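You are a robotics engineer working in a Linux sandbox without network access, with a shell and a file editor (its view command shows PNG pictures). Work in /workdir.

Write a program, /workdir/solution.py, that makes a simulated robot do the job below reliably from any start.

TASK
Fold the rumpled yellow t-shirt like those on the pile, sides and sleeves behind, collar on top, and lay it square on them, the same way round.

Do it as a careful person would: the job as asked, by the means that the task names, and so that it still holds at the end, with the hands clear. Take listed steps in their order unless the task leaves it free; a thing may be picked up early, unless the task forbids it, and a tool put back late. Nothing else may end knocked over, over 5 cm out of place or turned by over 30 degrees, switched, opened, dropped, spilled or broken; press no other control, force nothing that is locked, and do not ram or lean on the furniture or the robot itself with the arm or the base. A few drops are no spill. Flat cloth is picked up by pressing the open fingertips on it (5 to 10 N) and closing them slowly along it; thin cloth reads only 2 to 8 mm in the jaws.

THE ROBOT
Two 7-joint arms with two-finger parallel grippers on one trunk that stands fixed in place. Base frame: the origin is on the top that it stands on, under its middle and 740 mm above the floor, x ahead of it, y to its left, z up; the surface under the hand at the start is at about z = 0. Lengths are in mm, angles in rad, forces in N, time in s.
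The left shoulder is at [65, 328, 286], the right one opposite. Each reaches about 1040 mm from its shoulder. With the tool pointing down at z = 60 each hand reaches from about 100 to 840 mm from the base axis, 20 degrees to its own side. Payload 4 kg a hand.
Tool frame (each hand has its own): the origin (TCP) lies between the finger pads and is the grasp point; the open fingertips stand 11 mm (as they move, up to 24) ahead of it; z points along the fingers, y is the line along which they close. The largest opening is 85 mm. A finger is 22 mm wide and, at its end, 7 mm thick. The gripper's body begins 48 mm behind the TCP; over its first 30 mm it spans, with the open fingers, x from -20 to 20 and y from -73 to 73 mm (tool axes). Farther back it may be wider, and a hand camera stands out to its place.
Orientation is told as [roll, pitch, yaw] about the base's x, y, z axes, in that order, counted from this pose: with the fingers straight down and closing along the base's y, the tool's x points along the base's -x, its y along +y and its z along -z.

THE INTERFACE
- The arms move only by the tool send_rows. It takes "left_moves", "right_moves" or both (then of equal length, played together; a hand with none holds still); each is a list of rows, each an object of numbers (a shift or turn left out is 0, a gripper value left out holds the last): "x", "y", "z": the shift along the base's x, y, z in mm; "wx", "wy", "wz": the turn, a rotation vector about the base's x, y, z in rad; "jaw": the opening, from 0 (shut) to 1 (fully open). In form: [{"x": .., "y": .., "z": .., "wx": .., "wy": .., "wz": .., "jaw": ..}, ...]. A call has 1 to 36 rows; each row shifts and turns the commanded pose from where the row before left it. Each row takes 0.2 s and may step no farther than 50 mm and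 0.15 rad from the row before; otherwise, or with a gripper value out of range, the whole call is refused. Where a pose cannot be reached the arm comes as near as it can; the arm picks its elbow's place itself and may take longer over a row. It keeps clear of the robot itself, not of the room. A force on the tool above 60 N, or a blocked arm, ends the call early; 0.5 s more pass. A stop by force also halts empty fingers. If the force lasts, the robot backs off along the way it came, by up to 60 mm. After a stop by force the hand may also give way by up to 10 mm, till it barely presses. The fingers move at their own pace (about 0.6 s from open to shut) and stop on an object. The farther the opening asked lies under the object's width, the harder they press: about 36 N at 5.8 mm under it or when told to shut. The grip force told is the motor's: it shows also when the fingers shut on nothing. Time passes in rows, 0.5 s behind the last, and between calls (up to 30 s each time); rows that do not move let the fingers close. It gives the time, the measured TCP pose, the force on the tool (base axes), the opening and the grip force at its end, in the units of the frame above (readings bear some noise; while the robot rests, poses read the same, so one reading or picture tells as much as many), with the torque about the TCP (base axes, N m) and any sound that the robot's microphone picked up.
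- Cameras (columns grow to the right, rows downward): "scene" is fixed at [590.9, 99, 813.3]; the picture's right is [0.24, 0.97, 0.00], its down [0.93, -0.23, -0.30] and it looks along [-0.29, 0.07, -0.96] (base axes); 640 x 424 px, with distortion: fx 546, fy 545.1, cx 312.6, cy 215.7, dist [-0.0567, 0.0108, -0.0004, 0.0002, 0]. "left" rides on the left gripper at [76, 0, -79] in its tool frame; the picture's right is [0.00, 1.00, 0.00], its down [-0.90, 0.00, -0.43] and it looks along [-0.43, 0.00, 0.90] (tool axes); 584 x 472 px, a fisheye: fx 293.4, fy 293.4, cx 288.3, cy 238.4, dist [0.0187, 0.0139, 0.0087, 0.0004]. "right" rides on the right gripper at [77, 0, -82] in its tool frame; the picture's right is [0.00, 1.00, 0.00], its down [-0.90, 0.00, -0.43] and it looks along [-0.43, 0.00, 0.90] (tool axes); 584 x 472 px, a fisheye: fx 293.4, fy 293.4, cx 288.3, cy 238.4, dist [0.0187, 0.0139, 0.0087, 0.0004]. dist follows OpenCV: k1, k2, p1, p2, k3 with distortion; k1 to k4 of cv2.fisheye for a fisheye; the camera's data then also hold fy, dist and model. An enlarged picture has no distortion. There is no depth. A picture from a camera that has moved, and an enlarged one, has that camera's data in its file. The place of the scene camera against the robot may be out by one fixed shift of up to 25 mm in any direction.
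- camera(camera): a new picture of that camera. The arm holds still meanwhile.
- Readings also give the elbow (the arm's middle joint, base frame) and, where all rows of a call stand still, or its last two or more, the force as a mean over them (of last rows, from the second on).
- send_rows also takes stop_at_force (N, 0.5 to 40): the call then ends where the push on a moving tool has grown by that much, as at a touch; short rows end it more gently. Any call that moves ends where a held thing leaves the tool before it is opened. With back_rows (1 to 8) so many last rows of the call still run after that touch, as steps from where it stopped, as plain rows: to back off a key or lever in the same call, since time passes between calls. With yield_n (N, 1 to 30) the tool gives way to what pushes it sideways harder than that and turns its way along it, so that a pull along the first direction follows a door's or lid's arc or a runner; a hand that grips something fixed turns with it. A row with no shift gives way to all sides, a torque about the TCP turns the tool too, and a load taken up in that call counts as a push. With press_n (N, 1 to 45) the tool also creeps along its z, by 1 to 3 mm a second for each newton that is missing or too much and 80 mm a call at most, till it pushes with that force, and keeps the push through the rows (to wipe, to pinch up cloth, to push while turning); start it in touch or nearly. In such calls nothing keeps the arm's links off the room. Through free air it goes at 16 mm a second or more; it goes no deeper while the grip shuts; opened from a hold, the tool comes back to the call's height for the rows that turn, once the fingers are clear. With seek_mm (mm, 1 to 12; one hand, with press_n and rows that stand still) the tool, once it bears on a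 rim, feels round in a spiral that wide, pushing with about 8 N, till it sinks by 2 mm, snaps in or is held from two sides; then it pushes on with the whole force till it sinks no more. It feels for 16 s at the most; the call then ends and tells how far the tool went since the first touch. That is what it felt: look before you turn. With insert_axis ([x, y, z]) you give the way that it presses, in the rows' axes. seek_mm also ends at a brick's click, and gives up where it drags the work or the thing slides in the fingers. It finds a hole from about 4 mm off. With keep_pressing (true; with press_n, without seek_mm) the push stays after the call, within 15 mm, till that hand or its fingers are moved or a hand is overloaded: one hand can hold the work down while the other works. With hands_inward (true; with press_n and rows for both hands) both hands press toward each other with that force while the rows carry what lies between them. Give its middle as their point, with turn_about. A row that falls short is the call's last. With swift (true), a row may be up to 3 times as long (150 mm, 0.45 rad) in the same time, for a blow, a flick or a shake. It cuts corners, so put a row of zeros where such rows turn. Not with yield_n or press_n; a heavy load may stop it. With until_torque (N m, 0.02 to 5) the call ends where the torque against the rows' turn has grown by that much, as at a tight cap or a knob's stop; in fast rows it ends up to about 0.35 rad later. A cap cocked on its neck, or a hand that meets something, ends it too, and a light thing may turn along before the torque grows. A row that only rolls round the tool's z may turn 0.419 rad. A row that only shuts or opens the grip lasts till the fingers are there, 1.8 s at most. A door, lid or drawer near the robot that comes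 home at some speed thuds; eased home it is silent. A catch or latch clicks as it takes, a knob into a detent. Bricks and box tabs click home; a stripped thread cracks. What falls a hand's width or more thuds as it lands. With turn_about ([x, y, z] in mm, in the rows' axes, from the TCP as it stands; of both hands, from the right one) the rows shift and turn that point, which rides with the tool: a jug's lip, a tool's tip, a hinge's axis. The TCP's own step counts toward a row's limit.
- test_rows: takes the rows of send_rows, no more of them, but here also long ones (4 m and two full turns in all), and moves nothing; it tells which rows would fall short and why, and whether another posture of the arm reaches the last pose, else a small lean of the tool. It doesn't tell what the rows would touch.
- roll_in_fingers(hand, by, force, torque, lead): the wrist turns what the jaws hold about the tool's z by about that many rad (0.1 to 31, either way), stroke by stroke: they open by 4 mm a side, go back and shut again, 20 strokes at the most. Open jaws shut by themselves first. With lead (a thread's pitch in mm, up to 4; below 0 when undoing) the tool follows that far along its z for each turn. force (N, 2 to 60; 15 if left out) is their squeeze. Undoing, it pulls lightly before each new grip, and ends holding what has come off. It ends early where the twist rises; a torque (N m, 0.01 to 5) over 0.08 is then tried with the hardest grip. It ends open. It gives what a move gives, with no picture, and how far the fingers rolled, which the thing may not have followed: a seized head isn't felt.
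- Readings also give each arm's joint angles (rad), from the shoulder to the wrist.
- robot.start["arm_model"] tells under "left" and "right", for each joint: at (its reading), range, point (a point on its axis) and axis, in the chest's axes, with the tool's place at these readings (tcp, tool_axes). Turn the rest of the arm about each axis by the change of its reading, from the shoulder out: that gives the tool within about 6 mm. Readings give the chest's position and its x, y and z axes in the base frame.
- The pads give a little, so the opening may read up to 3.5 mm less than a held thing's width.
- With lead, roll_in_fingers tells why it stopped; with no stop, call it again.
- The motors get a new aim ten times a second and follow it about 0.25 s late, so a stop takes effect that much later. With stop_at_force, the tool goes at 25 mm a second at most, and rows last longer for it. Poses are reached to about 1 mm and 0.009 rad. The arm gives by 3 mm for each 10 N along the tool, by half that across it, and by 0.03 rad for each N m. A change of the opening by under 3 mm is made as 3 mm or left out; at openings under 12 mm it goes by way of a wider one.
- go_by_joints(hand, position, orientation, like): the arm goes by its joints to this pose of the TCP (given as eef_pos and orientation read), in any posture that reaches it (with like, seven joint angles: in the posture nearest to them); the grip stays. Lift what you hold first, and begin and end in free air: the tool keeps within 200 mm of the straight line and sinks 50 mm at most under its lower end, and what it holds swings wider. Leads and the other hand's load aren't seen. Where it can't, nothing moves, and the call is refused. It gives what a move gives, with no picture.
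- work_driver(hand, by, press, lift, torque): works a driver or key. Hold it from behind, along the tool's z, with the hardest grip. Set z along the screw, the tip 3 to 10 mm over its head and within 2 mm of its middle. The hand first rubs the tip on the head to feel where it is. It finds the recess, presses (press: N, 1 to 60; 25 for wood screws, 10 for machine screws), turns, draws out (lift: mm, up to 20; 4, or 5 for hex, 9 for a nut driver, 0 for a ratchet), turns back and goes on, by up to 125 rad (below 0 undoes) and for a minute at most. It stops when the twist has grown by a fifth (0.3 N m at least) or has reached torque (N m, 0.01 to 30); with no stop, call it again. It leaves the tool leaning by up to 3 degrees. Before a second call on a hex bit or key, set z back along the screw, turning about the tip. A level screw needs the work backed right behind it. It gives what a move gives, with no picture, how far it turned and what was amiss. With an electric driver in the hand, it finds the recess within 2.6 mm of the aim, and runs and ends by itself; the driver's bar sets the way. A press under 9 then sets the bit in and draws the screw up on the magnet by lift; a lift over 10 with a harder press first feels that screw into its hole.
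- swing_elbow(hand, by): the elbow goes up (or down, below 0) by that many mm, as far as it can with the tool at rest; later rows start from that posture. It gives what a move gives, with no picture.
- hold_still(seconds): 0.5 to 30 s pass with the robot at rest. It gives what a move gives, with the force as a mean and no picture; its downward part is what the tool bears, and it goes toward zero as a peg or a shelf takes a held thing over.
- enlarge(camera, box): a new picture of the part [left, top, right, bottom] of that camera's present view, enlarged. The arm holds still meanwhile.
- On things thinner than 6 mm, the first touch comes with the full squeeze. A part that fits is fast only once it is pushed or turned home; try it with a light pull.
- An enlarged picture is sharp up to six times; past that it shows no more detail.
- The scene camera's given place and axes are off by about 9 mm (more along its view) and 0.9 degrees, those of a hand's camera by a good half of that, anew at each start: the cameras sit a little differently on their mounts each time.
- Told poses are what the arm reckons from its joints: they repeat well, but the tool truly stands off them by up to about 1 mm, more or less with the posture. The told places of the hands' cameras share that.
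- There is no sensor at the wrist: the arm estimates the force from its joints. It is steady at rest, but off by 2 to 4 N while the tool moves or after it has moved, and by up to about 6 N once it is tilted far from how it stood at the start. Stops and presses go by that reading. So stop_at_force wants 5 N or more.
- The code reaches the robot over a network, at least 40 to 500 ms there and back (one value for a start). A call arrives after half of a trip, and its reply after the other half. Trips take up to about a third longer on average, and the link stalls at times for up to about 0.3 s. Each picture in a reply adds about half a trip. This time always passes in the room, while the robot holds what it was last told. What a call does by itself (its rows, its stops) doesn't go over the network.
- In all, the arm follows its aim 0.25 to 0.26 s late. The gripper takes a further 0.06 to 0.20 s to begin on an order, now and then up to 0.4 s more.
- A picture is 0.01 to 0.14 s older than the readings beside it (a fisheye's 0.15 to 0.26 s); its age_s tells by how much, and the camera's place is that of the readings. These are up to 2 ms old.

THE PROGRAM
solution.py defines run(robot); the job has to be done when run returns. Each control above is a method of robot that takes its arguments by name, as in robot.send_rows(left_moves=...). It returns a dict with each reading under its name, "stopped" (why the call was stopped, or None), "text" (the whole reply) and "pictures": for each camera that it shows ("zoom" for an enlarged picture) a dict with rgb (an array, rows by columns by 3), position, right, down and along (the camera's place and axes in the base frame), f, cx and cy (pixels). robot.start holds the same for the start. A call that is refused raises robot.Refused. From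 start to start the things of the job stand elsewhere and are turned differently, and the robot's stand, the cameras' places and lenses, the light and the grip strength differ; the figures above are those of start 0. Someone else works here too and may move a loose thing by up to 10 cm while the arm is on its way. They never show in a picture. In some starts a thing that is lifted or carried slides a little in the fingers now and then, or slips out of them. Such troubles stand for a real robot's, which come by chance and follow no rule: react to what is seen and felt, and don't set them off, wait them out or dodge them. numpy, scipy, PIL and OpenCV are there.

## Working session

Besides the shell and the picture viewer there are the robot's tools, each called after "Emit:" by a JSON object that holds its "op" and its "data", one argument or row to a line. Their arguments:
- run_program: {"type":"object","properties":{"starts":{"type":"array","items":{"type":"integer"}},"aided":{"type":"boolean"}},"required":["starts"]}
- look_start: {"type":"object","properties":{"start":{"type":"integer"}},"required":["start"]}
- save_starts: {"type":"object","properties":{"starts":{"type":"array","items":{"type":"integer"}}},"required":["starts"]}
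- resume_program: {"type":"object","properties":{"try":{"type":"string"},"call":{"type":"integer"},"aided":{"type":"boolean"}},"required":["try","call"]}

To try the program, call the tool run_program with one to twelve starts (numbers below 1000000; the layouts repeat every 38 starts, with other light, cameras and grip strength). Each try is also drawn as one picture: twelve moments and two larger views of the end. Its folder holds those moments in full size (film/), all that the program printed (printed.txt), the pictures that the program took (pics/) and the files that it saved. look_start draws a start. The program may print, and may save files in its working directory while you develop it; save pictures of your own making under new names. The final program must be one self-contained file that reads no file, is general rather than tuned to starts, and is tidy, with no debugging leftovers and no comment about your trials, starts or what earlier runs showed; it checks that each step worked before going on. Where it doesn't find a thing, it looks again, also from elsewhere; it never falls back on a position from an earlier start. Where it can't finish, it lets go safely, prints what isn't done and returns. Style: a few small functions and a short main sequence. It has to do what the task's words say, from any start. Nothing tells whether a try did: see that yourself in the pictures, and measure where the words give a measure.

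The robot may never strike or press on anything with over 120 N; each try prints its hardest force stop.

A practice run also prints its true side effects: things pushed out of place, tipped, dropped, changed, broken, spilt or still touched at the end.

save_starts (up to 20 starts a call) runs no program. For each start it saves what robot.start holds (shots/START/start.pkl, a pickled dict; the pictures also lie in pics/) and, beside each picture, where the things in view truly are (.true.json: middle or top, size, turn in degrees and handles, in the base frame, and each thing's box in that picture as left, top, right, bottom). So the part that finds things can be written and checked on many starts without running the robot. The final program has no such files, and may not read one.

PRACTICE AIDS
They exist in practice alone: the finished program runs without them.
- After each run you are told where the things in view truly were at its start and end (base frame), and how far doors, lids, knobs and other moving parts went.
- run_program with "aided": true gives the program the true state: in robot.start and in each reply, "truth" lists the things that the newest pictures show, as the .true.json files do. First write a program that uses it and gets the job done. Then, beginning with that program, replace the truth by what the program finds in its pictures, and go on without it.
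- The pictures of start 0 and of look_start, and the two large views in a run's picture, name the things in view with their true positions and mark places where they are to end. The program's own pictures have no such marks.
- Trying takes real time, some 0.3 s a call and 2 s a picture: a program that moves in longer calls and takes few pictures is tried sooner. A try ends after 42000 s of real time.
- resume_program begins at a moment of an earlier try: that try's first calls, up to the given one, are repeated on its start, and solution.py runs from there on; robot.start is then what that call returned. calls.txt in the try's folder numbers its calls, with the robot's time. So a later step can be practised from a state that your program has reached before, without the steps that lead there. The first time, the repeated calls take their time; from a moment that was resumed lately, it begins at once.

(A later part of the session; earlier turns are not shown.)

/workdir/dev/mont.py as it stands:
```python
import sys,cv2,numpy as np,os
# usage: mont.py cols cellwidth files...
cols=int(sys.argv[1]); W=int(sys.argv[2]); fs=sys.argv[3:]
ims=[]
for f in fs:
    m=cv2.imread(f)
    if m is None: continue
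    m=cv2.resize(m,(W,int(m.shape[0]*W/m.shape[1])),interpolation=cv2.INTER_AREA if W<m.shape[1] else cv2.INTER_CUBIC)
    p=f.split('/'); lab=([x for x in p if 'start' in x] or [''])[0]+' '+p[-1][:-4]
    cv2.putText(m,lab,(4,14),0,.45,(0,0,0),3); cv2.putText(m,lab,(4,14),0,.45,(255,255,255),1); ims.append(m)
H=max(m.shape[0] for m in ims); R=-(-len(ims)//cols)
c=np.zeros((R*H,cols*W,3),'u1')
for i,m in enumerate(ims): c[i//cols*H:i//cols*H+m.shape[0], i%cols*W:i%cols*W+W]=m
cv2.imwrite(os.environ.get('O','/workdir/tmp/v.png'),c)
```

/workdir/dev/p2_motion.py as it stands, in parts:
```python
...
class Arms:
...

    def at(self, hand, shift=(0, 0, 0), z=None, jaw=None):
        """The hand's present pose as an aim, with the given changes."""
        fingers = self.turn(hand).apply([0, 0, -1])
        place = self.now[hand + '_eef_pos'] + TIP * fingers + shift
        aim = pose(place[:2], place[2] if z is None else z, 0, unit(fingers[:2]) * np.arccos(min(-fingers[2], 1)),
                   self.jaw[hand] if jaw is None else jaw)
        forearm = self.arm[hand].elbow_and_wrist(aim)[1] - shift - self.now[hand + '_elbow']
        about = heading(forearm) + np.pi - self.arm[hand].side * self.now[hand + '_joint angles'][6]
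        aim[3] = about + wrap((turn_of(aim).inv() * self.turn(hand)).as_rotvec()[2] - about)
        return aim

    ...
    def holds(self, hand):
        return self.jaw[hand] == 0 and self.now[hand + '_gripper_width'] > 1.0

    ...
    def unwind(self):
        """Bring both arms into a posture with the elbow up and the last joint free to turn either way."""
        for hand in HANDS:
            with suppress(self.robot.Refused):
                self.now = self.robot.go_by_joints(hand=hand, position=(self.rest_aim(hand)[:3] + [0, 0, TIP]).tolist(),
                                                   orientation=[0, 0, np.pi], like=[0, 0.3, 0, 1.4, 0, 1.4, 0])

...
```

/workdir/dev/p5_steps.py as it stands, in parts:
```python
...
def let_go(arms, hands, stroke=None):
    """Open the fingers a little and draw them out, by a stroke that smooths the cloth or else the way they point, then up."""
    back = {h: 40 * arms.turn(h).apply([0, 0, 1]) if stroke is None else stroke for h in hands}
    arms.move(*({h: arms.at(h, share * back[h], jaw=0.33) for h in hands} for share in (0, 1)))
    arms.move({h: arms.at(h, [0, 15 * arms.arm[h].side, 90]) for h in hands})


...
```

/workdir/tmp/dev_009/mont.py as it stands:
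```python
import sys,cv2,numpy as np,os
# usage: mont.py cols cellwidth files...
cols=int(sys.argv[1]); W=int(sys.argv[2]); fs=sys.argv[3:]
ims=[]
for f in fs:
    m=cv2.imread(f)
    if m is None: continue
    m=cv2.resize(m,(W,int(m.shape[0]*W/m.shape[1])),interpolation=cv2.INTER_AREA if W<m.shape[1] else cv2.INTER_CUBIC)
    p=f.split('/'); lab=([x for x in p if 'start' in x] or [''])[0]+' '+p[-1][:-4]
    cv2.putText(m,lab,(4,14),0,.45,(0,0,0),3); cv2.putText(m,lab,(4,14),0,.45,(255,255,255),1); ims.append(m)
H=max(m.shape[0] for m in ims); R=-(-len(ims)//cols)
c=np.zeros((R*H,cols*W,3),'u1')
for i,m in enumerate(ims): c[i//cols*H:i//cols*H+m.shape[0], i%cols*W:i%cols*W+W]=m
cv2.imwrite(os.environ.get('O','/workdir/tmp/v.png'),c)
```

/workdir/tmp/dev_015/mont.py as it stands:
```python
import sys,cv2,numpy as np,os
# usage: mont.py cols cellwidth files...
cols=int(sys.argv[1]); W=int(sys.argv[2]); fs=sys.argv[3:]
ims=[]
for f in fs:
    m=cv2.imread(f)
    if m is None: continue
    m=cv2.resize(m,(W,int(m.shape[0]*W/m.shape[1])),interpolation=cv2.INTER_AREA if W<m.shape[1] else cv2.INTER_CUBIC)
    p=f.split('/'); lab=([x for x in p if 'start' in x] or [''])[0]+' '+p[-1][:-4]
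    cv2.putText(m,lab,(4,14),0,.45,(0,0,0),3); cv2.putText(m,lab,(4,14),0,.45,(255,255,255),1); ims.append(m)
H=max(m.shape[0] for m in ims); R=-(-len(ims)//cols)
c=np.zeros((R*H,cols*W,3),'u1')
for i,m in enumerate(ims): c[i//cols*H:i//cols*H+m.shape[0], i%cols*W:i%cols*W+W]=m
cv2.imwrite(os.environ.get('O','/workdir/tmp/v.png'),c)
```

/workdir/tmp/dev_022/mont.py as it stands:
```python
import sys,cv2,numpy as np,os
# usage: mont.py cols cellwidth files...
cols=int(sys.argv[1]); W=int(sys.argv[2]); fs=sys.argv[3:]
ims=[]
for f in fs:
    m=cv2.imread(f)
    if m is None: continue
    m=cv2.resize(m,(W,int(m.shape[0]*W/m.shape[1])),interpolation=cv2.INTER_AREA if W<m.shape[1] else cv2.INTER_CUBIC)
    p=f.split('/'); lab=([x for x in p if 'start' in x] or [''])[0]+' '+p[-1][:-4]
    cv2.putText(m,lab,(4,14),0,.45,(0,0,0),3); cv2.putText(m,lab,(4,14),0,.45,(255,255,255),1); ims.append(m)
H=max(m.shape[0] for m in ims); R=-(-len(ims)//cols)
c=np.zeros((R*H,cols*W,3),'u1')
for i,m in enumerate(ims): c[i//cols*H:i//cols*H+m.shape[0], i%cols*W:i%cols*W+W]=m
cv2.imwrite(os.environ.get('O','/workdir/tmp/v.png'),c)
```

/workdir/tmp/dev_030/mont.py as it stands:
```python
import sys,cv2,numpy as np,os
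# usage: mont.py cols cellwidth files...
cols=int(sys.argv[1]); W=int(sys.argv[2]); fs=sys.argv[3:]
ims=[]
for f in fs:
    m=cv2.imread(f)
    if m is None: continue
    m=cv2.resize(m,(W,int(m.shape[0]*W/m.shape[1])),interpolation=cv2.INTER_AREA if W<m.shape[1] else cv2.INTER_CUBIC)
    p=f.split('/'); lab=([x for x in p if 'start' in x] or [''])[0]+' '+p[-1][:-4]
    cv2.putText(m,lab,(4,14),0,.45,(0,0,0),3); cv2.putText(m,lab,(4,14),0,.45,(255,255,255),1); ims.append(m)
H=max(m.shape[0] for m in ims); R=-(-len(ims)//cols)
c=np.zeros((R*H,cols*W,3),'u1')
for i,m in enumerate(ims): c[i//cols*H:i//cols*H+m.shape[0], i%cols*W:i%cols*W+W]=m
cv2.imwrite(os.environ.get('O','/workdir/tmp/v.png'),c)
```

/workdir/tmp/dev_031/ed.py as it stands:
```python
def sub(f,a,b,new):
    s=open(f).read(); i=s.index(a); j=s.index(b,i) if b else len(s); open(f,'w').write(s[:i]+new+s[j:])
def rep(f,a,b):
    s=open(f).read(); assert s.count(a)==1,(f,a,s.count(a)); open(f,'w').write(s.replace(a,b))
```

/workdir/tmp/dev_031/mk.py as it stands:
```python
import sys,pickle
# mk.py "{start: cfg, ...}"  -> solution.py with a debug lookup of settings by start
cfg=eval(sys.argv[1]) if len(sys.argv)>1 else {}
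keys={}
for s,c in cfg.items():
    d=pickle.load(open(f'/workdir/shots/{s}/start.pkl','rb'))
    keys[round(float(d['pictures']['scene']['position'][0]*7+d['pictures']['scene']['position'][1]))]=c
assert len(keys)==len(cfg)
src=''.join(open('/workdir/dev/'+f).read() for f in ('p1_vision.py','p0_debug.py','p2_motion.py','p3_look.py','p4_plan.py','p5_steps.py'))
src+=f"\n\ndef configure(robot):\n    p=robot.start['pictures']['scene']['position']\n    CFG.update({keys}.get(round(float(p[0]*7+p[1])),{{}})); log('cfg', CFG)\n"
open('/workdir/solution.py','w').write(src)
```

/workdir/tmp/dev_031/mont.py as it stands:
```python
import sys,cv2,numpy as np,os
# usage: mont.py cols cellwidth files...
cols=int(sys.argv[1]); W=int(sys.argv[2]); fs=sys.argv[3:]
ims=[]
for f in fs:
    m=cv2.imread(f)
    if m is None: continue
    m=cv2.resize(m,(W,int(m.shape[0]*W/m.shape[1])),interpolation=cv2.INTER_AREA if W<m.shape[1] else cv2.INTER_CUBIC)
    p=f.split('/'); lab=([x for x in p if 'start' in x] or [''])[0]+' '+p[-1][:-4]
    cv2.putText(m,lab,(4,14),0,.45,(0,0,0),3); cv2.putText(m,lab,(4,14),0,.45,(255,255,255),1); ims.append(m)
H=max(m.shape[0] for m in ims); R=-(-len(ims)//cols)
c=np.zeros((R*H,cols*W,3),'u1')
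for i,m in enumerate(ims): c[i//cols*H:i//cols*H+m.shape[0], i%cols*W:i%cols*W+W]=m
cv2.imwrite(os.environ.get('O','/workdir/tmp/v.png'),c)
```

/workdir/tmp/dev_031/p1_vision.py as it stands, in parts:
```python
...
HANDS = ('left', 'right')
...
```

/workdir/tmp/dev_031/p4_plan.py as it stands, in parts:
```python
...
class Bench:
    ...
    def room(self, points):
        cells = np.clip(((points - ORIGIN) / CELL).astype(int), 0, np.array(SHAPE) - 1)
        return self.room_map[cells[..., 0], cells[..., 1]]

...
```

```bash
cd /workdir/dev; python3 - <<'E'
from ed import *
f='p5_steps.py'
rep(f,"""    for hand in HANDS:
        if arms.holds(hand) and (arms.at(hand)[2] > 140 or bench.room(arms.at(hand)[:2]) < 0):
""","""    for hand, other in (HANDS, HANDS[::-1]):
        if arms.holds(hand) and (arms.at(hand)[2] > 140 or bench.room(arms.at(hand)[:2]) < 0):
            let_go(arms, [other])
""")
f='p2_motion.py'
rep(f,"def at(self, hand, shift=(0, 0, 0), z=None, jaw=None):","def at(self, hand, shift=(0, 0, 0), jaw=None):")
rep(f,"place[2] if z is None else z, 0,","place[2], 0,")
E
grep -n "at(.*z=" p*.py; python3 mk.py "{2: dict(slip='left'), 1: dict(slip='right')}"
```

```text
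(no output)
```

Emit:
{"op": "run_program", "data": {
  "starts": [43,56,58,75,94,40,52,63,60,2,1,24],
  "aided": true
}}

```text
start 43: the program ran to its end; ended at 2324 s after 862 calls; force stops 0; side effects: none; picture: runs/033_start43/film.png
truly, at the start (base frame, mm): yellow t-shirt middle [294.0, 77.0, 32.0], its own corners (two of the hem, then the upper outer ends) [[233.0, 128.0, 1.0], [292.0, 84.0, 1.0], [262.0, -29.0, 1.0], [307.0, 171.0, 1.0]], the middle of its top edge [340.0, 3.0, 5.0], 21% lying open; folded green t-shirt middle [540.0, 346.0, 31.0], turned 46.0 degrees; folded blue t-shirt middle [538.0, 359.0, 10.0], turned 44.0 degrees
truly, at the end (base frame, mm): yellow t-shirt middle [555.0, 340.0, 56.0], its own corners (two of the hem, then the upper outer ends) [[465.0, 354.0, 55.0], [546.0, 427.0, 57.0], [502.0, 355.0, 53.0], [467.0, 349.0, 59.0]], the middle of its top edge [472.0, 432.0, 43.0], 31% lying open; folded green t-shirt middle [540.0, 346.0, 31.0], turned 46.0 degrees; folded blue t-shirt middle [538.0, 359.0, 10.0], turned 44.0 degrees

start 56: the program ran to its end; ended at 920 s after 358 calls; force stops 0; side effects: none; picture: runs/033_start56/film.png
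truly, at the start (base frame, mm): yellow t-shirt middle [205.0, 72.0, 32.0], its own corners (two of the hem, then the upper outer ends) [[129.0, 96.0, 1.0], [200.0, 78.0, 1.0], [215.0, -38.0, 1.0], [181.0, 164.0, 1.0]], the middle of its top edge [275.0, 20.0, 5.0], 21% lying open; folded green t-shirt middle [469.0, 276.0, 31.0], turned 46.0 degrees; folded blue t-shirt middle [467.0, 289.0, 10.0], turned 44.0 degrees
truly, at the end (base frame, mm): yellow t-shirt middle [481.0, 265.0, 55.0], its own corners (two of the hem, then the upper outer ends) [[380.0, 287.0, 52.0], [449.0, 367.0, 46.0], [467.0, 336.0, 55.0], [455.0, 293.0, 46.0]], the middle of its top edge [397.0, 330.0, 51.0], 27% lying open; folded green t-shirt middle [469.0, 276.0, 31.0], turned 46.0 degrees; folded blue t-shirt middle [467.0, 289.0, 10.0], turned 44.0 degrees

start 58: the program ran to its end; ended at 373 s after 150 calls; force stops 0; side effects: none; picture: runs/033_start58/film.png
truly, at the start (base frame, mm): yellow t-shirt middle [300.0, -59.0, 32.0], its own corners (two of the hem, then the upper outer ends) [[234.0, -15.0, 1.0], [297.0, -52.0, 1.0], [280.0, -167.0, 1.0], [302.0, 36.0, 1.0]], the middle of its top edge [354.0, -127.0, 5.0], 21% lying open; folded green t-shirt middle [540.0, 205.0, 31.0], turned 46.0 degrees; folded blue t-shirt middle [538.0, 218.0, 10.0], turned 44.0 degrees
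truly, at the end (base frame, mm): yellow t-shirt middle [550.0, 197.0, 56.0], its own corners (two of the hem, then the upper outer ends) [[459.0, 197.0, 51.0], [550.0, 280.0, 49.0], [546.0, 299.0, 44.0], [501.0, 239.0, 45.0]], the middle of its top edge [461.0, 285.0, 43.0], 31% lying open; folded green t-shirt middle [540.0, 205.0, 31.0], turned 46.0 degrees; folded blue t-shirt middle [538.0, 218.0, 10.0], turned 44.0 degrees

start 75: the program ran to its end; ended at 390 s after 144 calls; force stops 0; side effects: none; picture: runs/033_start75/film.png
truly, at the start (base frame, mm): yellow t-shirt middle [331.0, 132.0, 32.0], its own corners (two of the hem, then the upper outer ends) [[296.0, 204.0, 1.0], [331.0, 140.0, 1.0], [259.0, 48.0, 1.0], [380.0, 213.0, 1.0]], the middle of its top edge [343.0, 46.0, 5.0], 21% lying open; folded green t-shirt middle [611.0, 346.0, 31.0], turned 46.0 degrees; folded blue t-shirt middle [608.0, 359.0, 10.0], turned 44.0 degrees
truly, at the end (base frame, mm): yellow t-shirt middle [630.0, 341.0, 56.0], its own corners (two of the hem, then the upper outer ends) [[536.0, 345.0, 52.0], [610.0, 421.0, 47.0], [623.0, 433.0, 54.0], [618.0, 388.0, 65.0]], the middle of its top edge [546.0, 430.0, 43.0], 29% lying open; folded green t-shirt middle [611.0, 346.0, 31.0], turned 46.0 degrees; folded blue t-shirt middle [608.0, 359.0, 10.0], turned 44.0 degrees

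start 94: the program ran to its end; ended at 417 s after 164 calls; force stops 0; side effects: none; picture: runs/033_start94/film.png
truly, at the start (base frame, mm): yellow t-shirt middle [205.0, 72.0, 32.0], its own corners (two of the hem, then the upper outer ends) [[129.0, 96.0, 1.0], [200.0, 78.0, 1.0], [215.0, -38.0, 1.0], [181.0, 164.0, 1.0]], the middle of its top edge [275.0, 20.0, 5.0], 21% lying open; folded green t-shirt middle [469.0, 276.0, 31.0], turned 46.0 degrees; folded blue t-shirt middle [467.0, 289.0, 10.0], turned 44.0 degrees
truly, at the end (base frame, mm): yellow t-shirt middle [486.0, 273.0, 56.0], its own corners (two of the hem, then the upper outer ends) [[373.0, 275.0, 49.0], [483.0, 359.0, 46.0], [478.0, 361.0, 50.0], [450.0, 311.0, 49.0]], the middle of its top edge [393.0, 346.0, 43.0], 30% lying open; folded green t-shirt middle [469.0, 276.0, 31.0], turned 46.0 degrees; folded blue t-shirt middle [467.0, 289.0, 10.0], turned 44.0 degrees

start 40: the program ran to its end; ended at 367 s after 134 calls; force stops 0; side effects: none; picture: runs/033_start40/film.png
truly, at the start (base frame, mm): yellow t-shirt middle [310.0, 95.0, 32.0], its own corners (two of the hem, then the upper outer ends) [[237.0, 127.0, 1.0], [305.0, 101.0, 1.0], [308.0, -16.0, 1.0], [296.0, 188.0, 1.0]], the middle of its top edge [374.0, 36.0, 5.0], 21% lying open; folded green t-shirt middle [540.0, 276.0, 31.0], turned 46.0 degrees; folded blue t-shirt middle [538.0, 289.0, 10.0], turned 44.0 degrees
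truly, at the end (base frame, mm): yellow t-shirt middle [556.0, 271.0, 54.0], its own corners (two of the hem, then the upper outer ends) [[487.0, 279.0, 48.0], [567.0, 340.0, 45.0], [514.0, 335.0, 45.0], [510.0, 328.0, 55.0]], the middle of its top edge [452.0, 354.0, 41.0], 33% lying open; folded green t-shirt middle [540.0, 276.0, 31.0], turned 46.0 degrees; folded blue t-shirt middle [538.0, 289.0, 10.0], turned 44.0 degrees

start 52: the program ran to its end; ended at 340 s after 128 calls; force stops 0; side effects: none; picture: runs/033_start52/film.png
truly, at the start (base frame, mm): yellow t-shirt middle [424.0, 80.0, 32.0], its own corners (two of the hem, then the upper outer ends) [[359.0, 126.0, 1.0], [421.0, 87.0, 1.0], [402.0, -28.0, 1.0], [428.0, 175.0, 1.0]], the middle of its top edge [476.0, 11.0, 5.0], 20% lying open; folded green t-shirt middle [681.0, 276.0, 31.0], turned 46.0 degrees; folded blue t-shirt middle [679.0, 289.0, 10.0], turned 44.0 degrees
truly, at the end (base frame, mm): yellow t-shirt middle [696.0, 273.0, 55.0], its own corners (two of the hem, then the upper outer ends) [[592.0, 273.0, 46.0], [687.0, 355.0, 47.0], [671.0, 341.0, 49.0], [688.0, 303.0, 68.0]], the middle of its top edge [605.0, 367.0, 40.0], 30% lying open

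start 63: the program ran to its end; ended at 310 s after 120 calls; force stops 0; side effects: none; picture: runs/033_start63/film.png
truly, at the start (base frame, mm): yellow t-shirt middle [460.0, -14.0, 32.0], its own corners (two of the hem, then the upper outer ends) [[409.0, 47.0, 1.0], [459.0, -6.0, 1.0], [411.0, -113.0, 1.0], [489.0, 76.0, 1.0]], the middle of its top edge [493.0, -94.0, 5.0], 21% lying open; folded green t-shirt middle [681.0, 276.0, 31.0], turned 46.0 degrees
truly, at the end (base frame, mm): yellow t-shirt middle [707.0, 270.0, 53.0], its own corners (two of the hem, then the upper outer ends) [[615.0, 278.0, 52.0], [705.0, 373.0, 46.0], [682.0, 316.0, 50.0], [650.0, 239.0, 59.0]], the middle of its top edge [605.0, 346.0, 43.0], 31% lying open

start 60: the program ran to its end; ended at 324 s after 124 calls; force stops 0; side effects: none; picture: runs/033_start60/film.png
truly, at the start (base frame, mm): yellow t-shirt middle [495.0, 66.0, 32.0], its own corners (two of the hem, then the upper outer ends) [[420.0, 93.0, 1.0], [490.0, 72.0, 1.0], [501.0, -44.0, 1.0], [475.0, 159.0, 1.0]], the middle of its top edge [563.0, 12.0, 5.0], 21% lying open; folded green t-shirt middle [752.0, 276.0, 31.0], turned 46.0 degrees; folded blue t-shirt middle [750.0, 289.0, 10.0], turned 44.0 degrees
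truly, at the end (base frame, mm): yellow t-shirt middle [773.0, 263.0, 53.0], its own corners (two of the hem, then the upper outer ends) [[663.0, 238.0, 43.0], [794.0, 364.0, 47.0], [770.0, 382.0, 49.0], [732.0, 261.0, 48.0]], the middle of its top edge [658.0, 332.0, 43.0], 34% lying open

start 2: the program ran to its end; ended at 2269 s after 880 calls; force stops 0; side effects: none; picture: runs/033_start2/film.png
truly, at the start (base frame, mm): yellow t-shirt middle [310.0, 95.0, 32.0], its own corners (two of the hem, then the upper outer ends) [[237.0, 127.0, 1.0], [305.0, 101.0, 1.0], [308.0, -16.0, 1.0], [296.0, 188.0, 1.0]], the middle of its top edge [374.0, 36.0, 5.0], 21% lying open; folded green t-shirt middle [540.0, 276.0, 31.0], turned 46.0 degrees; folded blue t-shirt middle [538.0, 289.0, 10.0], turned 44.0 degrees
truly, at the end (base frame, mm): yellow t-shirt middle [335.0, -69.0, 5.0], its own corners (two of the hem, then the upper outer ends) [[360.0, 27.0, 2.0], [460.0, -103.0, -116.0], [449.0, 91.0, 9.0], [93.0, -119.0, 10.0]], the middle of its top edge [228.0, -6.0, 9.0], 46% lying open; folded green t-shirt middle [540.0, 276.0, 31.0], turned 46.0 degrees; folded blue t-shirt middle [538.0, 289.0, 10.0], turned 44.0 degrees
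Not done: the shirt does not come to lie flat

start 1: the program ran to its end; ended at 636 s after 250 calls; force stops 0; side effects: none; picture: runs/033_start1/film.png
truly, at the start (base frame, mm): yellow t-shirt middle [508.0, -63.0, 32.0], its own corners (two of the hem, then the upper outer ends) [[428.0, -61.0, 1.0], [501.0, -59.0, 1.0], [550.0, -165.0, 1.0], [459.0, 18.0, 1.0]], the middle of its top edge [590.0, -92.0, 5.0], 21% lying open; folded green t-shirt middle [537.0, 327.0, 31.0], turned 91.0 degrees; folded blue t-shirt middle [526.0, 334.0, 10.0], turned 89.0 degrees
truly, at the end (base frame, mm): yellow t-shirt middle [554.0, 327.0, 56.0], its own corners (two of the hem, then the upper outer ends) [[478.0, 268.0, 48.0], [485.0, 386.0, 54.0], [537.0, 379.0, 61.0], [505.0, 248.0, 61.0]], the middle of its top edge [431.0, 318.0, 43.0], 29% lying open; folded green t-shirt middle [537.0, 327.0, 31.0], turned 91.0 degrees; folded blue t-shirt middle [526.0, 334.0, 10.0], turned 89.0 degrees

start 24: the program ran to its end; ended at 312 s after 111 calls; force stops 0; side effects: none; picture: runs/033_start24/film.png
truly, at the start (base frame, mm): yellow t-shirt middle [602.0, -162.0, 32.0], its own corners (two of the hem, then the upper outer ends) [[569.0, -90.0, 1.0], [603.0, -155.0, 1.0], [528.0, -244.0, 1.0], [654.0, -83.0, 1.0]], the middle of its top edge [611.0, -249.0, 5.0], 21% lying open
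truly, at the end (base frame, mm): yellow t-shirt middle [395.0, -159.0, 14.0], its own corners (two of the hem, then the upper outer ends) [[298.0, -193.0, 10.0], [358.0, -251.0, 21.0], [405.0, -226.0, 10.0], [379.0, -136.0, 16.0]], the middle of its top edge [307.0, -239.0, 2.0], 29% lying open
Not done: the folded shirt is not on the pile, which the two hands cannot reach together
```

```bash
cd /workdir/tmp; python3 ends.py 033; cd ../runs; for d in 033_*; do echo "== $d $(grep -c ^tips $d/log.txt) lifts"; grep -E "^(TROUBLE|CRASH|MISSED|carry|end)|out of reach|held thing" $d/log.txt | cut -c1-300 | head -12; done; L=""; for g in "43 56 58 75 94" "40 52 63 60 1"; do for k in z_end z_side; do for s in $g; do L="$L $(ls 033_start$s/$k*.png | tail -1)"; done; done; done; python3 ../dev/mont.py 5 380 $L
```

```text
1 {'slip': 'right'} fold [[-116, -97], [-115, 93]] collar [[98, -85], [84, 93]] neck [105.   6.] z 56.0 top 77.0 open 0.29 | seen [-92.57, 87.42] [-114.16, 112.93] loose 3.14 fill 0.94
2 no end ['TROUBLE the cloth slipped from the fingers', 'TROUBLE the cloth slipped from the fingers', 'TROUBLE the shirt does not come to lie flat', 'TROUBLE the shirt does not come to lie flat', 'TROUBLE the shirt does not come to lie flat']
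24 no end []
40 {} fold [[-105, -89], [-113, 82]] collar [[103, -119], [90, 112]] neck [122.   7.] z 54.0 top 81.0 open 0.33 | seen [-98.62, 95.32] [-117.9, 112.76] loose 8.44 fill 0.88
43 {} fold [[-110, -96], [-100, 88]] collar [[87, -112], [111, 79]] neck [116. -16.] z 56.0 top 77.0 open 0.31 | seen [-99.46, 82.75] [-113.86, 108.64] loose 14.0 fill 0.87
52 {} fold [[-125, -84], [-104, 86]] collar [[108, -99], [119, 68]] neck [118. -14.] z 55.0 top 77.0 open 0.3 | seen [-97.03, 89.65] [-115.04, 114.6] loose 4.75 fill 0.89
56 {} fold [[-108, -76], [-104, 92]] collar [[94, -68], [83, 90]] neck [93. 13.] z 55.0 top 79.0 open 0.27 | seen [-85.7, 87.41] [-109.46, 100.55] loose 8.6 fill 0.91
58 {} fold [[-114, -84], [-107, 87]] collar [[103, -99], [101, 91]] neck [114.  -9.] z 56.0 top 79.0 open 0.31 | seen [-91.56, 95.51] [-116.57, 112.76] loose 10.3 fill 0.88
60 {} fold [[-121, -107], [-127, 73]] collar [[108, -79], [88, 106]] neck [110.  20.] z 53.0 top 76.0 open 0.34 | seen [-87.73, 101.96] [-129.47, 110.27] loose 5.42 fill 0.9
63 {} fold [[-122, -102], [-118, 79]] collar [[96, -94], [96, 79]] neck [105.   2.] z 53.0 top 77.0 open 0.31 | seen [-98.35, 77.43] [-118.44, 113.45] loose 1.93 fill 0.92
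75 {} fold [[-111, -95], [-109, 83]] collar [[104, -94], [98, 73]] neck [108. -12.] z 56.0 top 79.0 open 0.29 | seen [-95.04, 88.1] [-115.19, 108.1] loose 6.12 fill 0.89
94 {} fold [[-115, -91], [-104, 81]] collar [[104, -99], [87, 90]] neck [107.  -1.] z 56.0 top 77.0 open 0.3 | seen [-97.62, 84.09] [-114.75, 107.26] loose 7.51 fill 0.89
== 033_start1 8 lifts
TROUBLE the cloth slipped from the fingers
carry 3.45 -0.03 221.09 191.61
end [-92.57, 87.42] [-114.16, 112.93] loose 3.14 fill 0.94
== 033_start2 47 lifts
TROUBLE the cloth slipped from the fingers
  pinch[16] t=149.0 r=579 l:[307, 137, 34] F[0, -4, 7] w46.0 q-0.3,-1.3 r:[434, -61, 26] F[1, 1, 0] w46.8 q-0.3,-2.7 stopped in row 3 (left hand): the held thing left the tool; the commanded pose is now the measured one
  follow[3] t=150.3 r=599 l:[311, 114, 129] F[-1, -4, -1] w0.0 q-0.4,-1.2 r:[411, -53, 130] F[2, 1, 1] w0.0 q-0.3,-2.7 stopped in row 3 (left hand): the held thing left the tool; the commanded pose is now the measured one
TROUBLE the cloth slipped from the fingers
TROUBLE the shirt does not come to lie flat
TROUBLE the shirt does not come to lie flat
TROUBLE the shirt does not come to lie flat
== 033_start24 1 lifts
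carry 325.99 0.01 227.42 175.84
== 033_start40 1 lifts
carry 3.28 0.01 241.24 189.62
end [-98.62, 95.32] [-117.9, 112.76] loose 8.44 fill 0.88
== 033_start43 37 lifts
TROUBLE the cloth slipped from the fingers
TROUBLE the shirt does not come to lie flat
  let_go[10] t=863.0 r=5012 l:[195, 249, 438] F[2, 2, 1] w28.4 q-0.0,0.1 r:[175, -264, 417] F[4, 0, 0] w28.4 q0.4,0.1 right hand out of reach, approached as far as the arm can: row 9 (row 9: joint 4 at its end (1 is at the shoulder); short by 3.0 mm and 0.14 rad)
  let_go[6] t=864.3 r=5013 l:[195, 253, 457] F[1, 0, 0] w28.4 q-0.0,0.1 r:[174, -267, 434] F[4, 2, -1] w28.4 q0.3,-0.1 right hand out of reach, approached as far as the arm can: row 2 (row 2: joint 4 at its end (1 is at the shoulder); short by 2.0 mm and 0.122 rad)
  travel[19] t=865.4 r=5014 l:[210, 263, 453] F[0, 0, 1] w28.4 q-0.0,0.2 r:[188, -276, 430] F[1, 1, 2] w28.4 q0.3,-0.1 right hand out of reach, approached as far as the arm can: row 2 (row 2: joint 4 at its end (1 is at the shoulder); short by 3.0 mm and 0.105 rad)
  travel[14] t=866.8 r=5015 l:[212, 257, 450] F[0, 1, 1] w85.1 q-0.0,0.2 r:[187, -276, 429] F[2, -1, 0] w84.7 q0.2,-0.3 right hand out of reach, approached as far as the arm can: row 2 (row 2: joint 4 at its end (1 is at the shoulder); short by 3.0 mm and 0.122 rad)
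  travel[36] t=869.0 r=5019 l:[226, 266, 446] F[1, -1, 0] w85.1 q-0.0,0.2 r:[201, -284, 426] F[1, -1, 0] w84.7 q0.1,-0.5 right hand out of reach, approached as far as the arm can: row 2 (row 2: joint 4 at its end (1 is at the shoulder); short by 3.0 mm and 0.087 rad)
  travel[28] t=871.3 r=5020 l:[292, 176, 350] F[1, -1, 1] w47.3 q-0.5,0.2 r:[167, -247, 342] F[3, 1, 0] w46.9 q-0.3,-0.3 right hand out of reach, approached as far as the arm can: row 8 (row 8: the arm would meet the robot's body; short by 6.0 mm and 0.052 rad)
TROUBLE the hands did not get to the cloth
  let_go[4] t=872.8 r=5021 l:[288, 179, 363] F[0, -1, 1] w28.4 q-0.4,0.2 r:[167, -247, 342] F[3, 1, 0] w27.9 q-0.2,-0.3 right hand out of reach, approached as far as the arm can: row 2 (row 2: the arm would meet the robot's body; short by 14.0 mm and 0.087 rad)
  let_go[6] t=873.9 r=5022 l:[288, 182, 382] F[2, 0, -1] w28.4 q-0.4,0.2 r:[167, -251, 356] F[3, 2, 1] w27.9 q-0.2,-0.3 right hand out of reach, approached as far as the arm can: row 2 (row 2: the arm would meet the robot's body; short by 2.0 mm and 0.087 rad)
  travel[20] t=875.9 r=5024 l:[310, 223, 386] F[2, -1, -1] w28.4 q-0.3,0.3 r:[192, -268, 360] F[4, 1, 0] w27.9 q-0.3,-0.7 right hand out of reach, approached as far as the arm can: row 3 (row 3: joint 4 at its end (1 is at the shoulder); short by 19.0 mm and 0.052 rad)
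== 033_start52 1 lifts
carry 5.17 0.03 234.83 180.5
end [-97.03, 89.65] [-115.04, 114.6] loose 4.75 fill 0.89
== 033_start56 12 lifts
carry 5.07 -0.01 213.17 180.91
end [-85.7, 87.41] [-109.46, 100.55] loose 8.6 fill 0.91
== 033_start58 1 lifts
carry 6.14 0.05 233.11 182.6
  follow[34] t=329.4 r=1628 l:[350, 25, 282] F[4, 5, 3] w7.6 q-1.8,-2.8 r:[287, -70, 294] F[-6, -6, -6] w6.4 q-0.8,2.7 left hand out of reach, approached as far as the arm can: row 9 (row 9: the arm would meet the other arm; short by 17.0 mm and 0.0 rad)
  follow[25] t=331.9 r=1657 l:[372, 69, 289] F[-4, -7, -2] w7.6 q-1.9,-2.7 r:[304, -34, 299] F[3, 4, -1] w6.4 q-1.2,2.5 right hand out of reach, approached as far as the arm can: row 2 (row 2: the arm would meet the other arm; short by 21.0 mm and 0.035 rad)
  follow[24] t=333.8 r=1679 l:[428, 176, 296] F[-5, -8, -2] w7.2 q-1.6,-2.2 r:[352, 72, 298] F[4, 5, -1] w6.4 q-1.1,2.5 right hand out of reach, approached as far as the arm can: row 5 (row 5: the arm would meet the other arm; short by 13.0 mm and 0.017 rad)
end [-91.56, 95.51] [-116.57, 112.76] loose 10.3 fill 0.88
== 033_start60 1 lifts
carry 5.62 -0.0 229.96 194.66
end [-87.73, 101.96] [-129.47, 110.27] loose 5.42 fill 0.9
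== 033_start63 1 lifts
carry 3.97 0.16 228.26 187.04
end [-98.35, 77.43] [-118.44, 113.45] loose 1.93 fill 0.92
== 033_start75 1 lifts
carry 4.26 -0.02 223.41 184.62
end [-95.04, 88.1] [-115.19, 108.1] loose 6.12 fill 0.89
== 033_start94 1 lifts
  follow[1] t=193.3 r=1004 l:[302, 230, 30] F[0, -1, -1] w3.6 q-0.2,-0.4 r:[104, 7, 34] F[4, 0, 0] w3.6 q-0.3,-0.4 right hand out of reach, approached as far as the arm can: row 1 (row 1: the arm would meet the robot's body; short by 12.0 mm and 0.0 rad)
carry 5.11 0.01 227.63 182.0
end [-97.62, 84.09] [-114.75, 107.26] loose 7.51 fill 0.89
```

View /workdir/tmp/v.png

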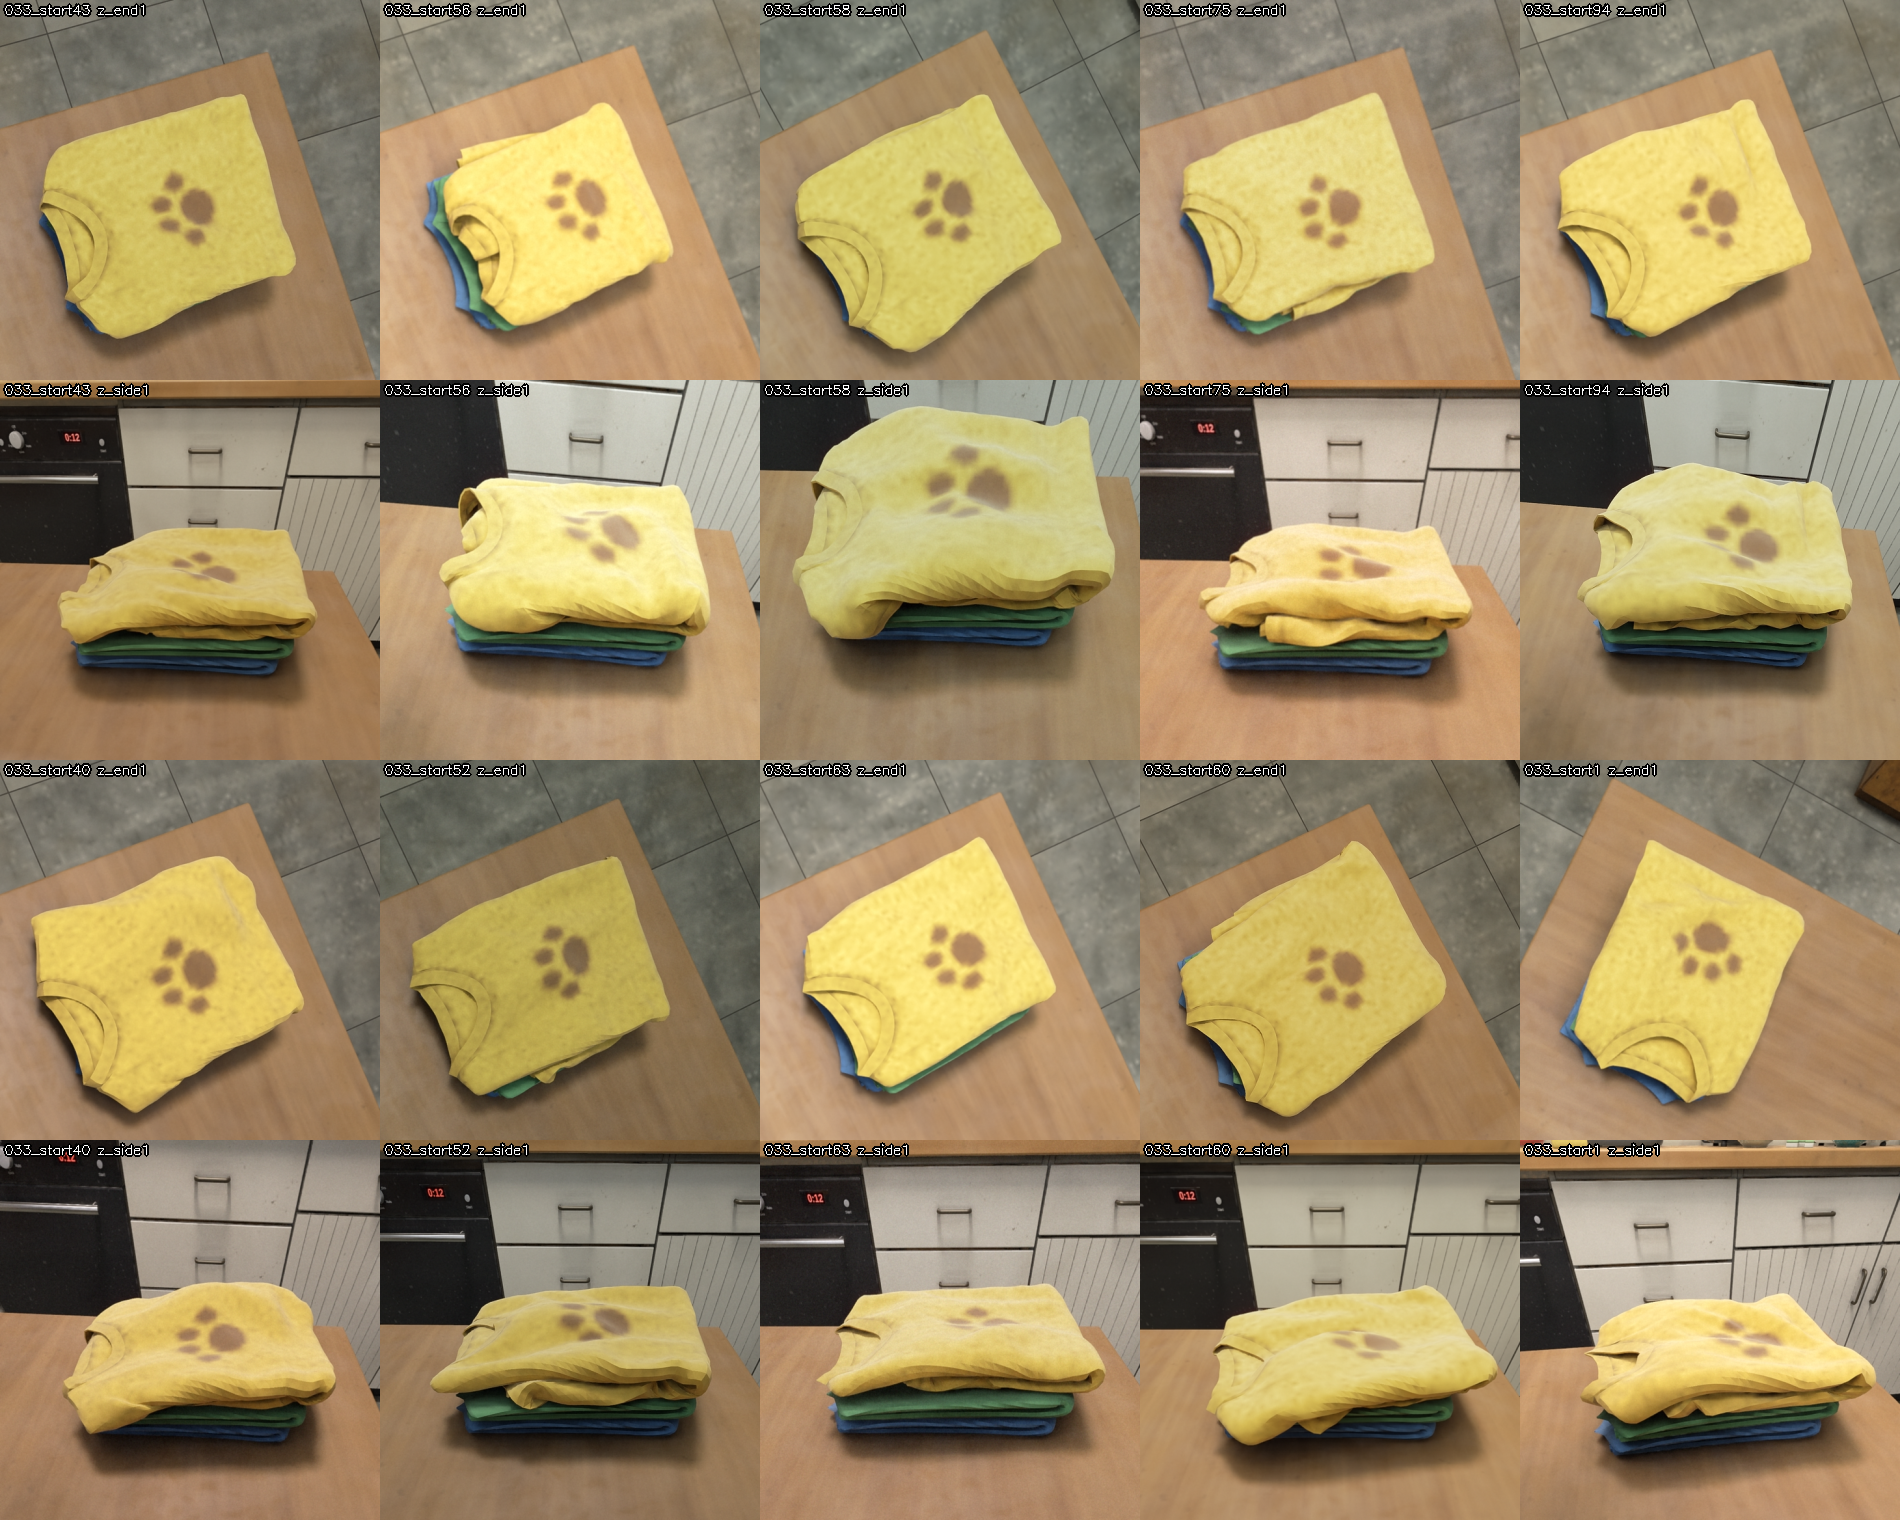

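```bash
cd /workdir/runs; for s in 43 56; do grep -A14 -m1 "^tips" 033_start$s/log.txt | cut -c1-330; grep -E "^(hem|tips|TROUBLE)" 033_start$s/log.txt | head -9; done; python3 ../dev/mont.py 8 240 $(ls 033_start43/d*.png | sed -n 3,18p) $(ls 033_start56/d*.png | sed -n 3,18p) $(ls 033_start1/d*.png | sed -n 4,11p)  $(ls 033_start2/d*.png | sed -n 4,19p)
```

```text
tips [[283.92, -14.24], [303.57, 152.8]] [[-0.75, -0.66], [0.26, 0.96]] right left None
  travel[18] t=98.3 r=97 l:[310, 175, 130] F[0, 2, -1] w47.3 q-0.2,-0.4 r:[267, -30, 129] F[2, 0, -4] w47.3 q-0.6,-2.2
  pinch[3] t=99.6 r=102 l:[309, 175, 29] F[0, 2, -1] w47.3 q-0.1,-0.5 r:[267, -30, 30] F[0, 2, -2] w47.3 q-0.4,-2.4
  pinch[16] t=103.5 r=177 l:[305, 153, 28] F[1, 1, 8] w6.8 q-0.1,-0.5 r:[283, -15, 27] F[-2, 0, 7] w4.4 q-0.4,-2.4
  follow[3] t=104.8 r=208 l:[303, 153, 128] F[1, 1, -3] w6.8 q-0.2,-0.5 r:[284, -14, 127] F[1, 2, -1] w4.0 q-0.6,-2.2
  open_out[2] t=107.3 r=256 l:[308, 198, 130] F[1, -1, 0] w6.8 q-0.2,-0.3 r:[279, -60, 130] F[1, 0, -3] w4.0 q-0.6,-2.1
  hold_up[8] t=109.8 r=301 l:[450, 130, 400] F[-1, 0, 0] w6.8 q-0.1,-0.5 r:[450, -130, 400] F[0, 3, -3] w4.0 q-1.0,-0.8
  hold_up[3] t=114.3 r=387 l:[450, 214, 399] F[0, -1, 0] w0.0 q-0.1,-0.3 r:[450, -214, 401] F[0, 1, 0] w3.3 q-1.0,-0.6 stopped in row 3 (left hand): the force on the tool changed by as much as was asked; the commanded pose now lies on the row's line, as far along as the tool got
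TROUBLE the cloth slipped from the fingers
  let_go[2] t=115.8 r=402 l:[451, 214, 440] F[0, 0, -2] w27.9 q-0.1,-0.3 r:[450, -214, 401] F[0, 2, 0] w3.3 q-1.0,-0.6
  let_go[3] t=117.1 r=414 l:[446, 230, 530] F[0, 0, 0] w27.9 q-0.1,-0.3 r:[450, -214, 401] F[0, 2, 0] w3.3 q-1.0,-0.6
  travel[16] t=120.9 r=456 l:[390, 378, 399] F[0, -1, -1] w85.1 q0.1,0.2 r:[301, 155, 464] F[0, 0, -2] w3.3 q-0.9,-1.4
  put_down[9] t=123.4 r=491 l:[390, 378, 399] F[0, -1, -1] w85.1 q0.1,0.2 r:[414, 60, 83] F[1, 2, -1] w3.3 q-0.8,-1.4
  let_go[2] t=125.5 r=520 l:[390, 378, 440] F[2, 0, -1] w27.9 q0.1,0.2 r:[414, 60, 124] F[-3, 3, -4] w27.9 q-0.8,-1.3
  let_go[3] t=126.9 r=531 l:[385, 394, 529] F[0, 0, 0] w27.9 q0.1,0.2 r:[414, 44, 214] F[2, 2, -1] w27.9 q-0.9,-1.2
hem 0 [0.0, 0.0, 0.0] [0.0, 0.0] 378.0
tips [[283.92, -14.24], [303.57, 152.8]] [[-0.75, -0.66], [0.26, 0.96]] right left None
TROUBLE the cloth slipped from the fingers
hem 0 [0.0, 0.0, 0.0] [0.0, 0.0] 466.0
tips [[429.58, 49.79], [303.21, 186.94]] [[0.41, -0.91], [-0.73, 0.68]] right left None
hem 0.84 [334.97, -110.0, 90.01] [-150.76, 150.0] 275.87
tips [[202.63, -74.74], [232.2, 96.08]] [[-0.54, -0.84], [-0.63, 0.78]] right left None
hem 0.9 [384.5, 75.74, -177.01] [-167.19, 178.33] 254.65
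tips [[174.59, -90.76], [340.95, 207.97]] [[-1.0, -0.03], [0.77, 0.63]] right left None
tips [[224.85, -17.03], [184.94, 150.97]] [[-0.42, -0.91], [-0.27, 0.96]] right left None
  travel[17] t=96.8 r=98 l:[180, 171, 129] F[1, 1, 1] w47.3 q-0.6,-1.4 r:[216, -38, 128] F[0, -1, 1] w47.3 q-0.7,-1.9
  pinch[3] t=98.0 r=104 l:[183, 169, 31] F[1, 1, 6] w47.6 q-0.4,-1.7 r:[215, -39, 29] F[-1, 0, 3] w47.3 q-0.4,-2.2
  pinch[16] t=101.8 r=174 l:[186, 151, 29] F[0, 4, 9] w1.6 q-0.3,-1.8 r:[225, -17, 28] F[-1, -3, 6] w3.6 q-0.4,-2.1
  follow[3] t=103.0 r=198 l:[185, 150, 128] F[0, 1, 0] w1.6 q-0.6,-1.4 r:[225, -16, 128] F[0, 0, 1] w3.6 q-0.6,-1.9
  open_out[1] t=105.4 r=237 l:[176, 191, 130] F[1, 1, 0] w1.6 q-0.6,-1.3 r:[235, -60, 130] F[0, 0, 1] w3.6 q-0.7,-1.8
  hold_up[9] t=107.8 r=275 l:[450, 131, 400] F[-1, 2, -1] w1.3 q-0.5,-0.6 r:[450, -130, 400] F[0, 0, 0] w3.6 q-0.8,-0.7
  hold_up[3] t=112.7 r=354 l:[450, 224, 399] F[-1, -3, 0] w1.3 q-0.5,-0.4 r:[449, -222, 401] F[-1, 4, 0] w3.6 q-0.8,-0.5 stopped in row 3 (right hand): the force on the tool changed by as much as was asked; the commanded pose now lies on the row's line, as far along as the tool got
  hold_up[1] t=113.5 r=363 l:[451, 212, 401] F[-1, 0, -1] w1.3 q-0.5,-0.4 r:[450, -212, 400] F[0, 2, 0] w3.6 q-0.8,-0.5
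place [286.79, 74.27, -89.75] room 6.05 total 23.83
  follow[36] t=125.2 r=526 l:[79, -34, 208] F[6, 2, -2] w1.3 q-0.8,-0.3 r:[496, -31, 209] F[-6, 0, 0] w3.6 q-1.0,0.5
  follow[6] t=127.0 r=554 l:[80, -142, 33] F[5, 3, 3] w1.3 q-0.5,-0.5 r:[496, -139, 31] F[-5, 0, 0] w3.6 q-0.9,0.4
  let_go[2] t=129.0 r=584 l:[76, -143, 71] F[-2, 1, 0] w28.3 q-0.6,-0.4 r:[499, -140, 71] F[0, 1, 0] w28.3 q-0.9,0.5
  let_go[2] t=130.1 r=596 l:[76, -128, 160] F[-1, 0, 0] w28.3 q-0.7,-0.4 r:[499, -155, 162] F[1, 1, 0] w28.3 q-1.0,0.6
  travel[20] t=134.7 r=601 l:[389, 380, 400] F[0, 2, -1] w85.3 q-0.1,0.1 r:[390, -379, 400] F[0, 0, 0] w84.8 q-0.9,0.1
hem 0 [0.0, 0.0, 0.0] [0.0, 0.0] 290.0
tips [[224.85, -17.03], [184.94, 150.97]] [[-0.42, -0.91], [-0.27, 0.96]] right left None
hem 0.91 [265.69, 26.1, -102.01] [-145.39, 144.61] 236.13
tips [[97.61, -136.53], [368.1, -39.79]] [[-0.66, -0.75], [0.82, 0.57]] right left False
hem 0.83 [255.93, -73.55, 51.0] [-151.04, 132.55] 307.27
tips [[486.34, 2.67], [273.25, 271.51]] [[0.87, 0.5], [-0.54, 0.84]] right left None
hem 0.83 [332.88, 62.64, -114.01] [-127.7, 149.99] 325.4
tips [[87.28, -146.9], [375.32, 4.92]] [[-0.7, -0.72], [0.7, 0.72]] right left None
hem 0.85 [234.19, -197.73, 85.51] [-153.11, 150.77] 270.9
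```

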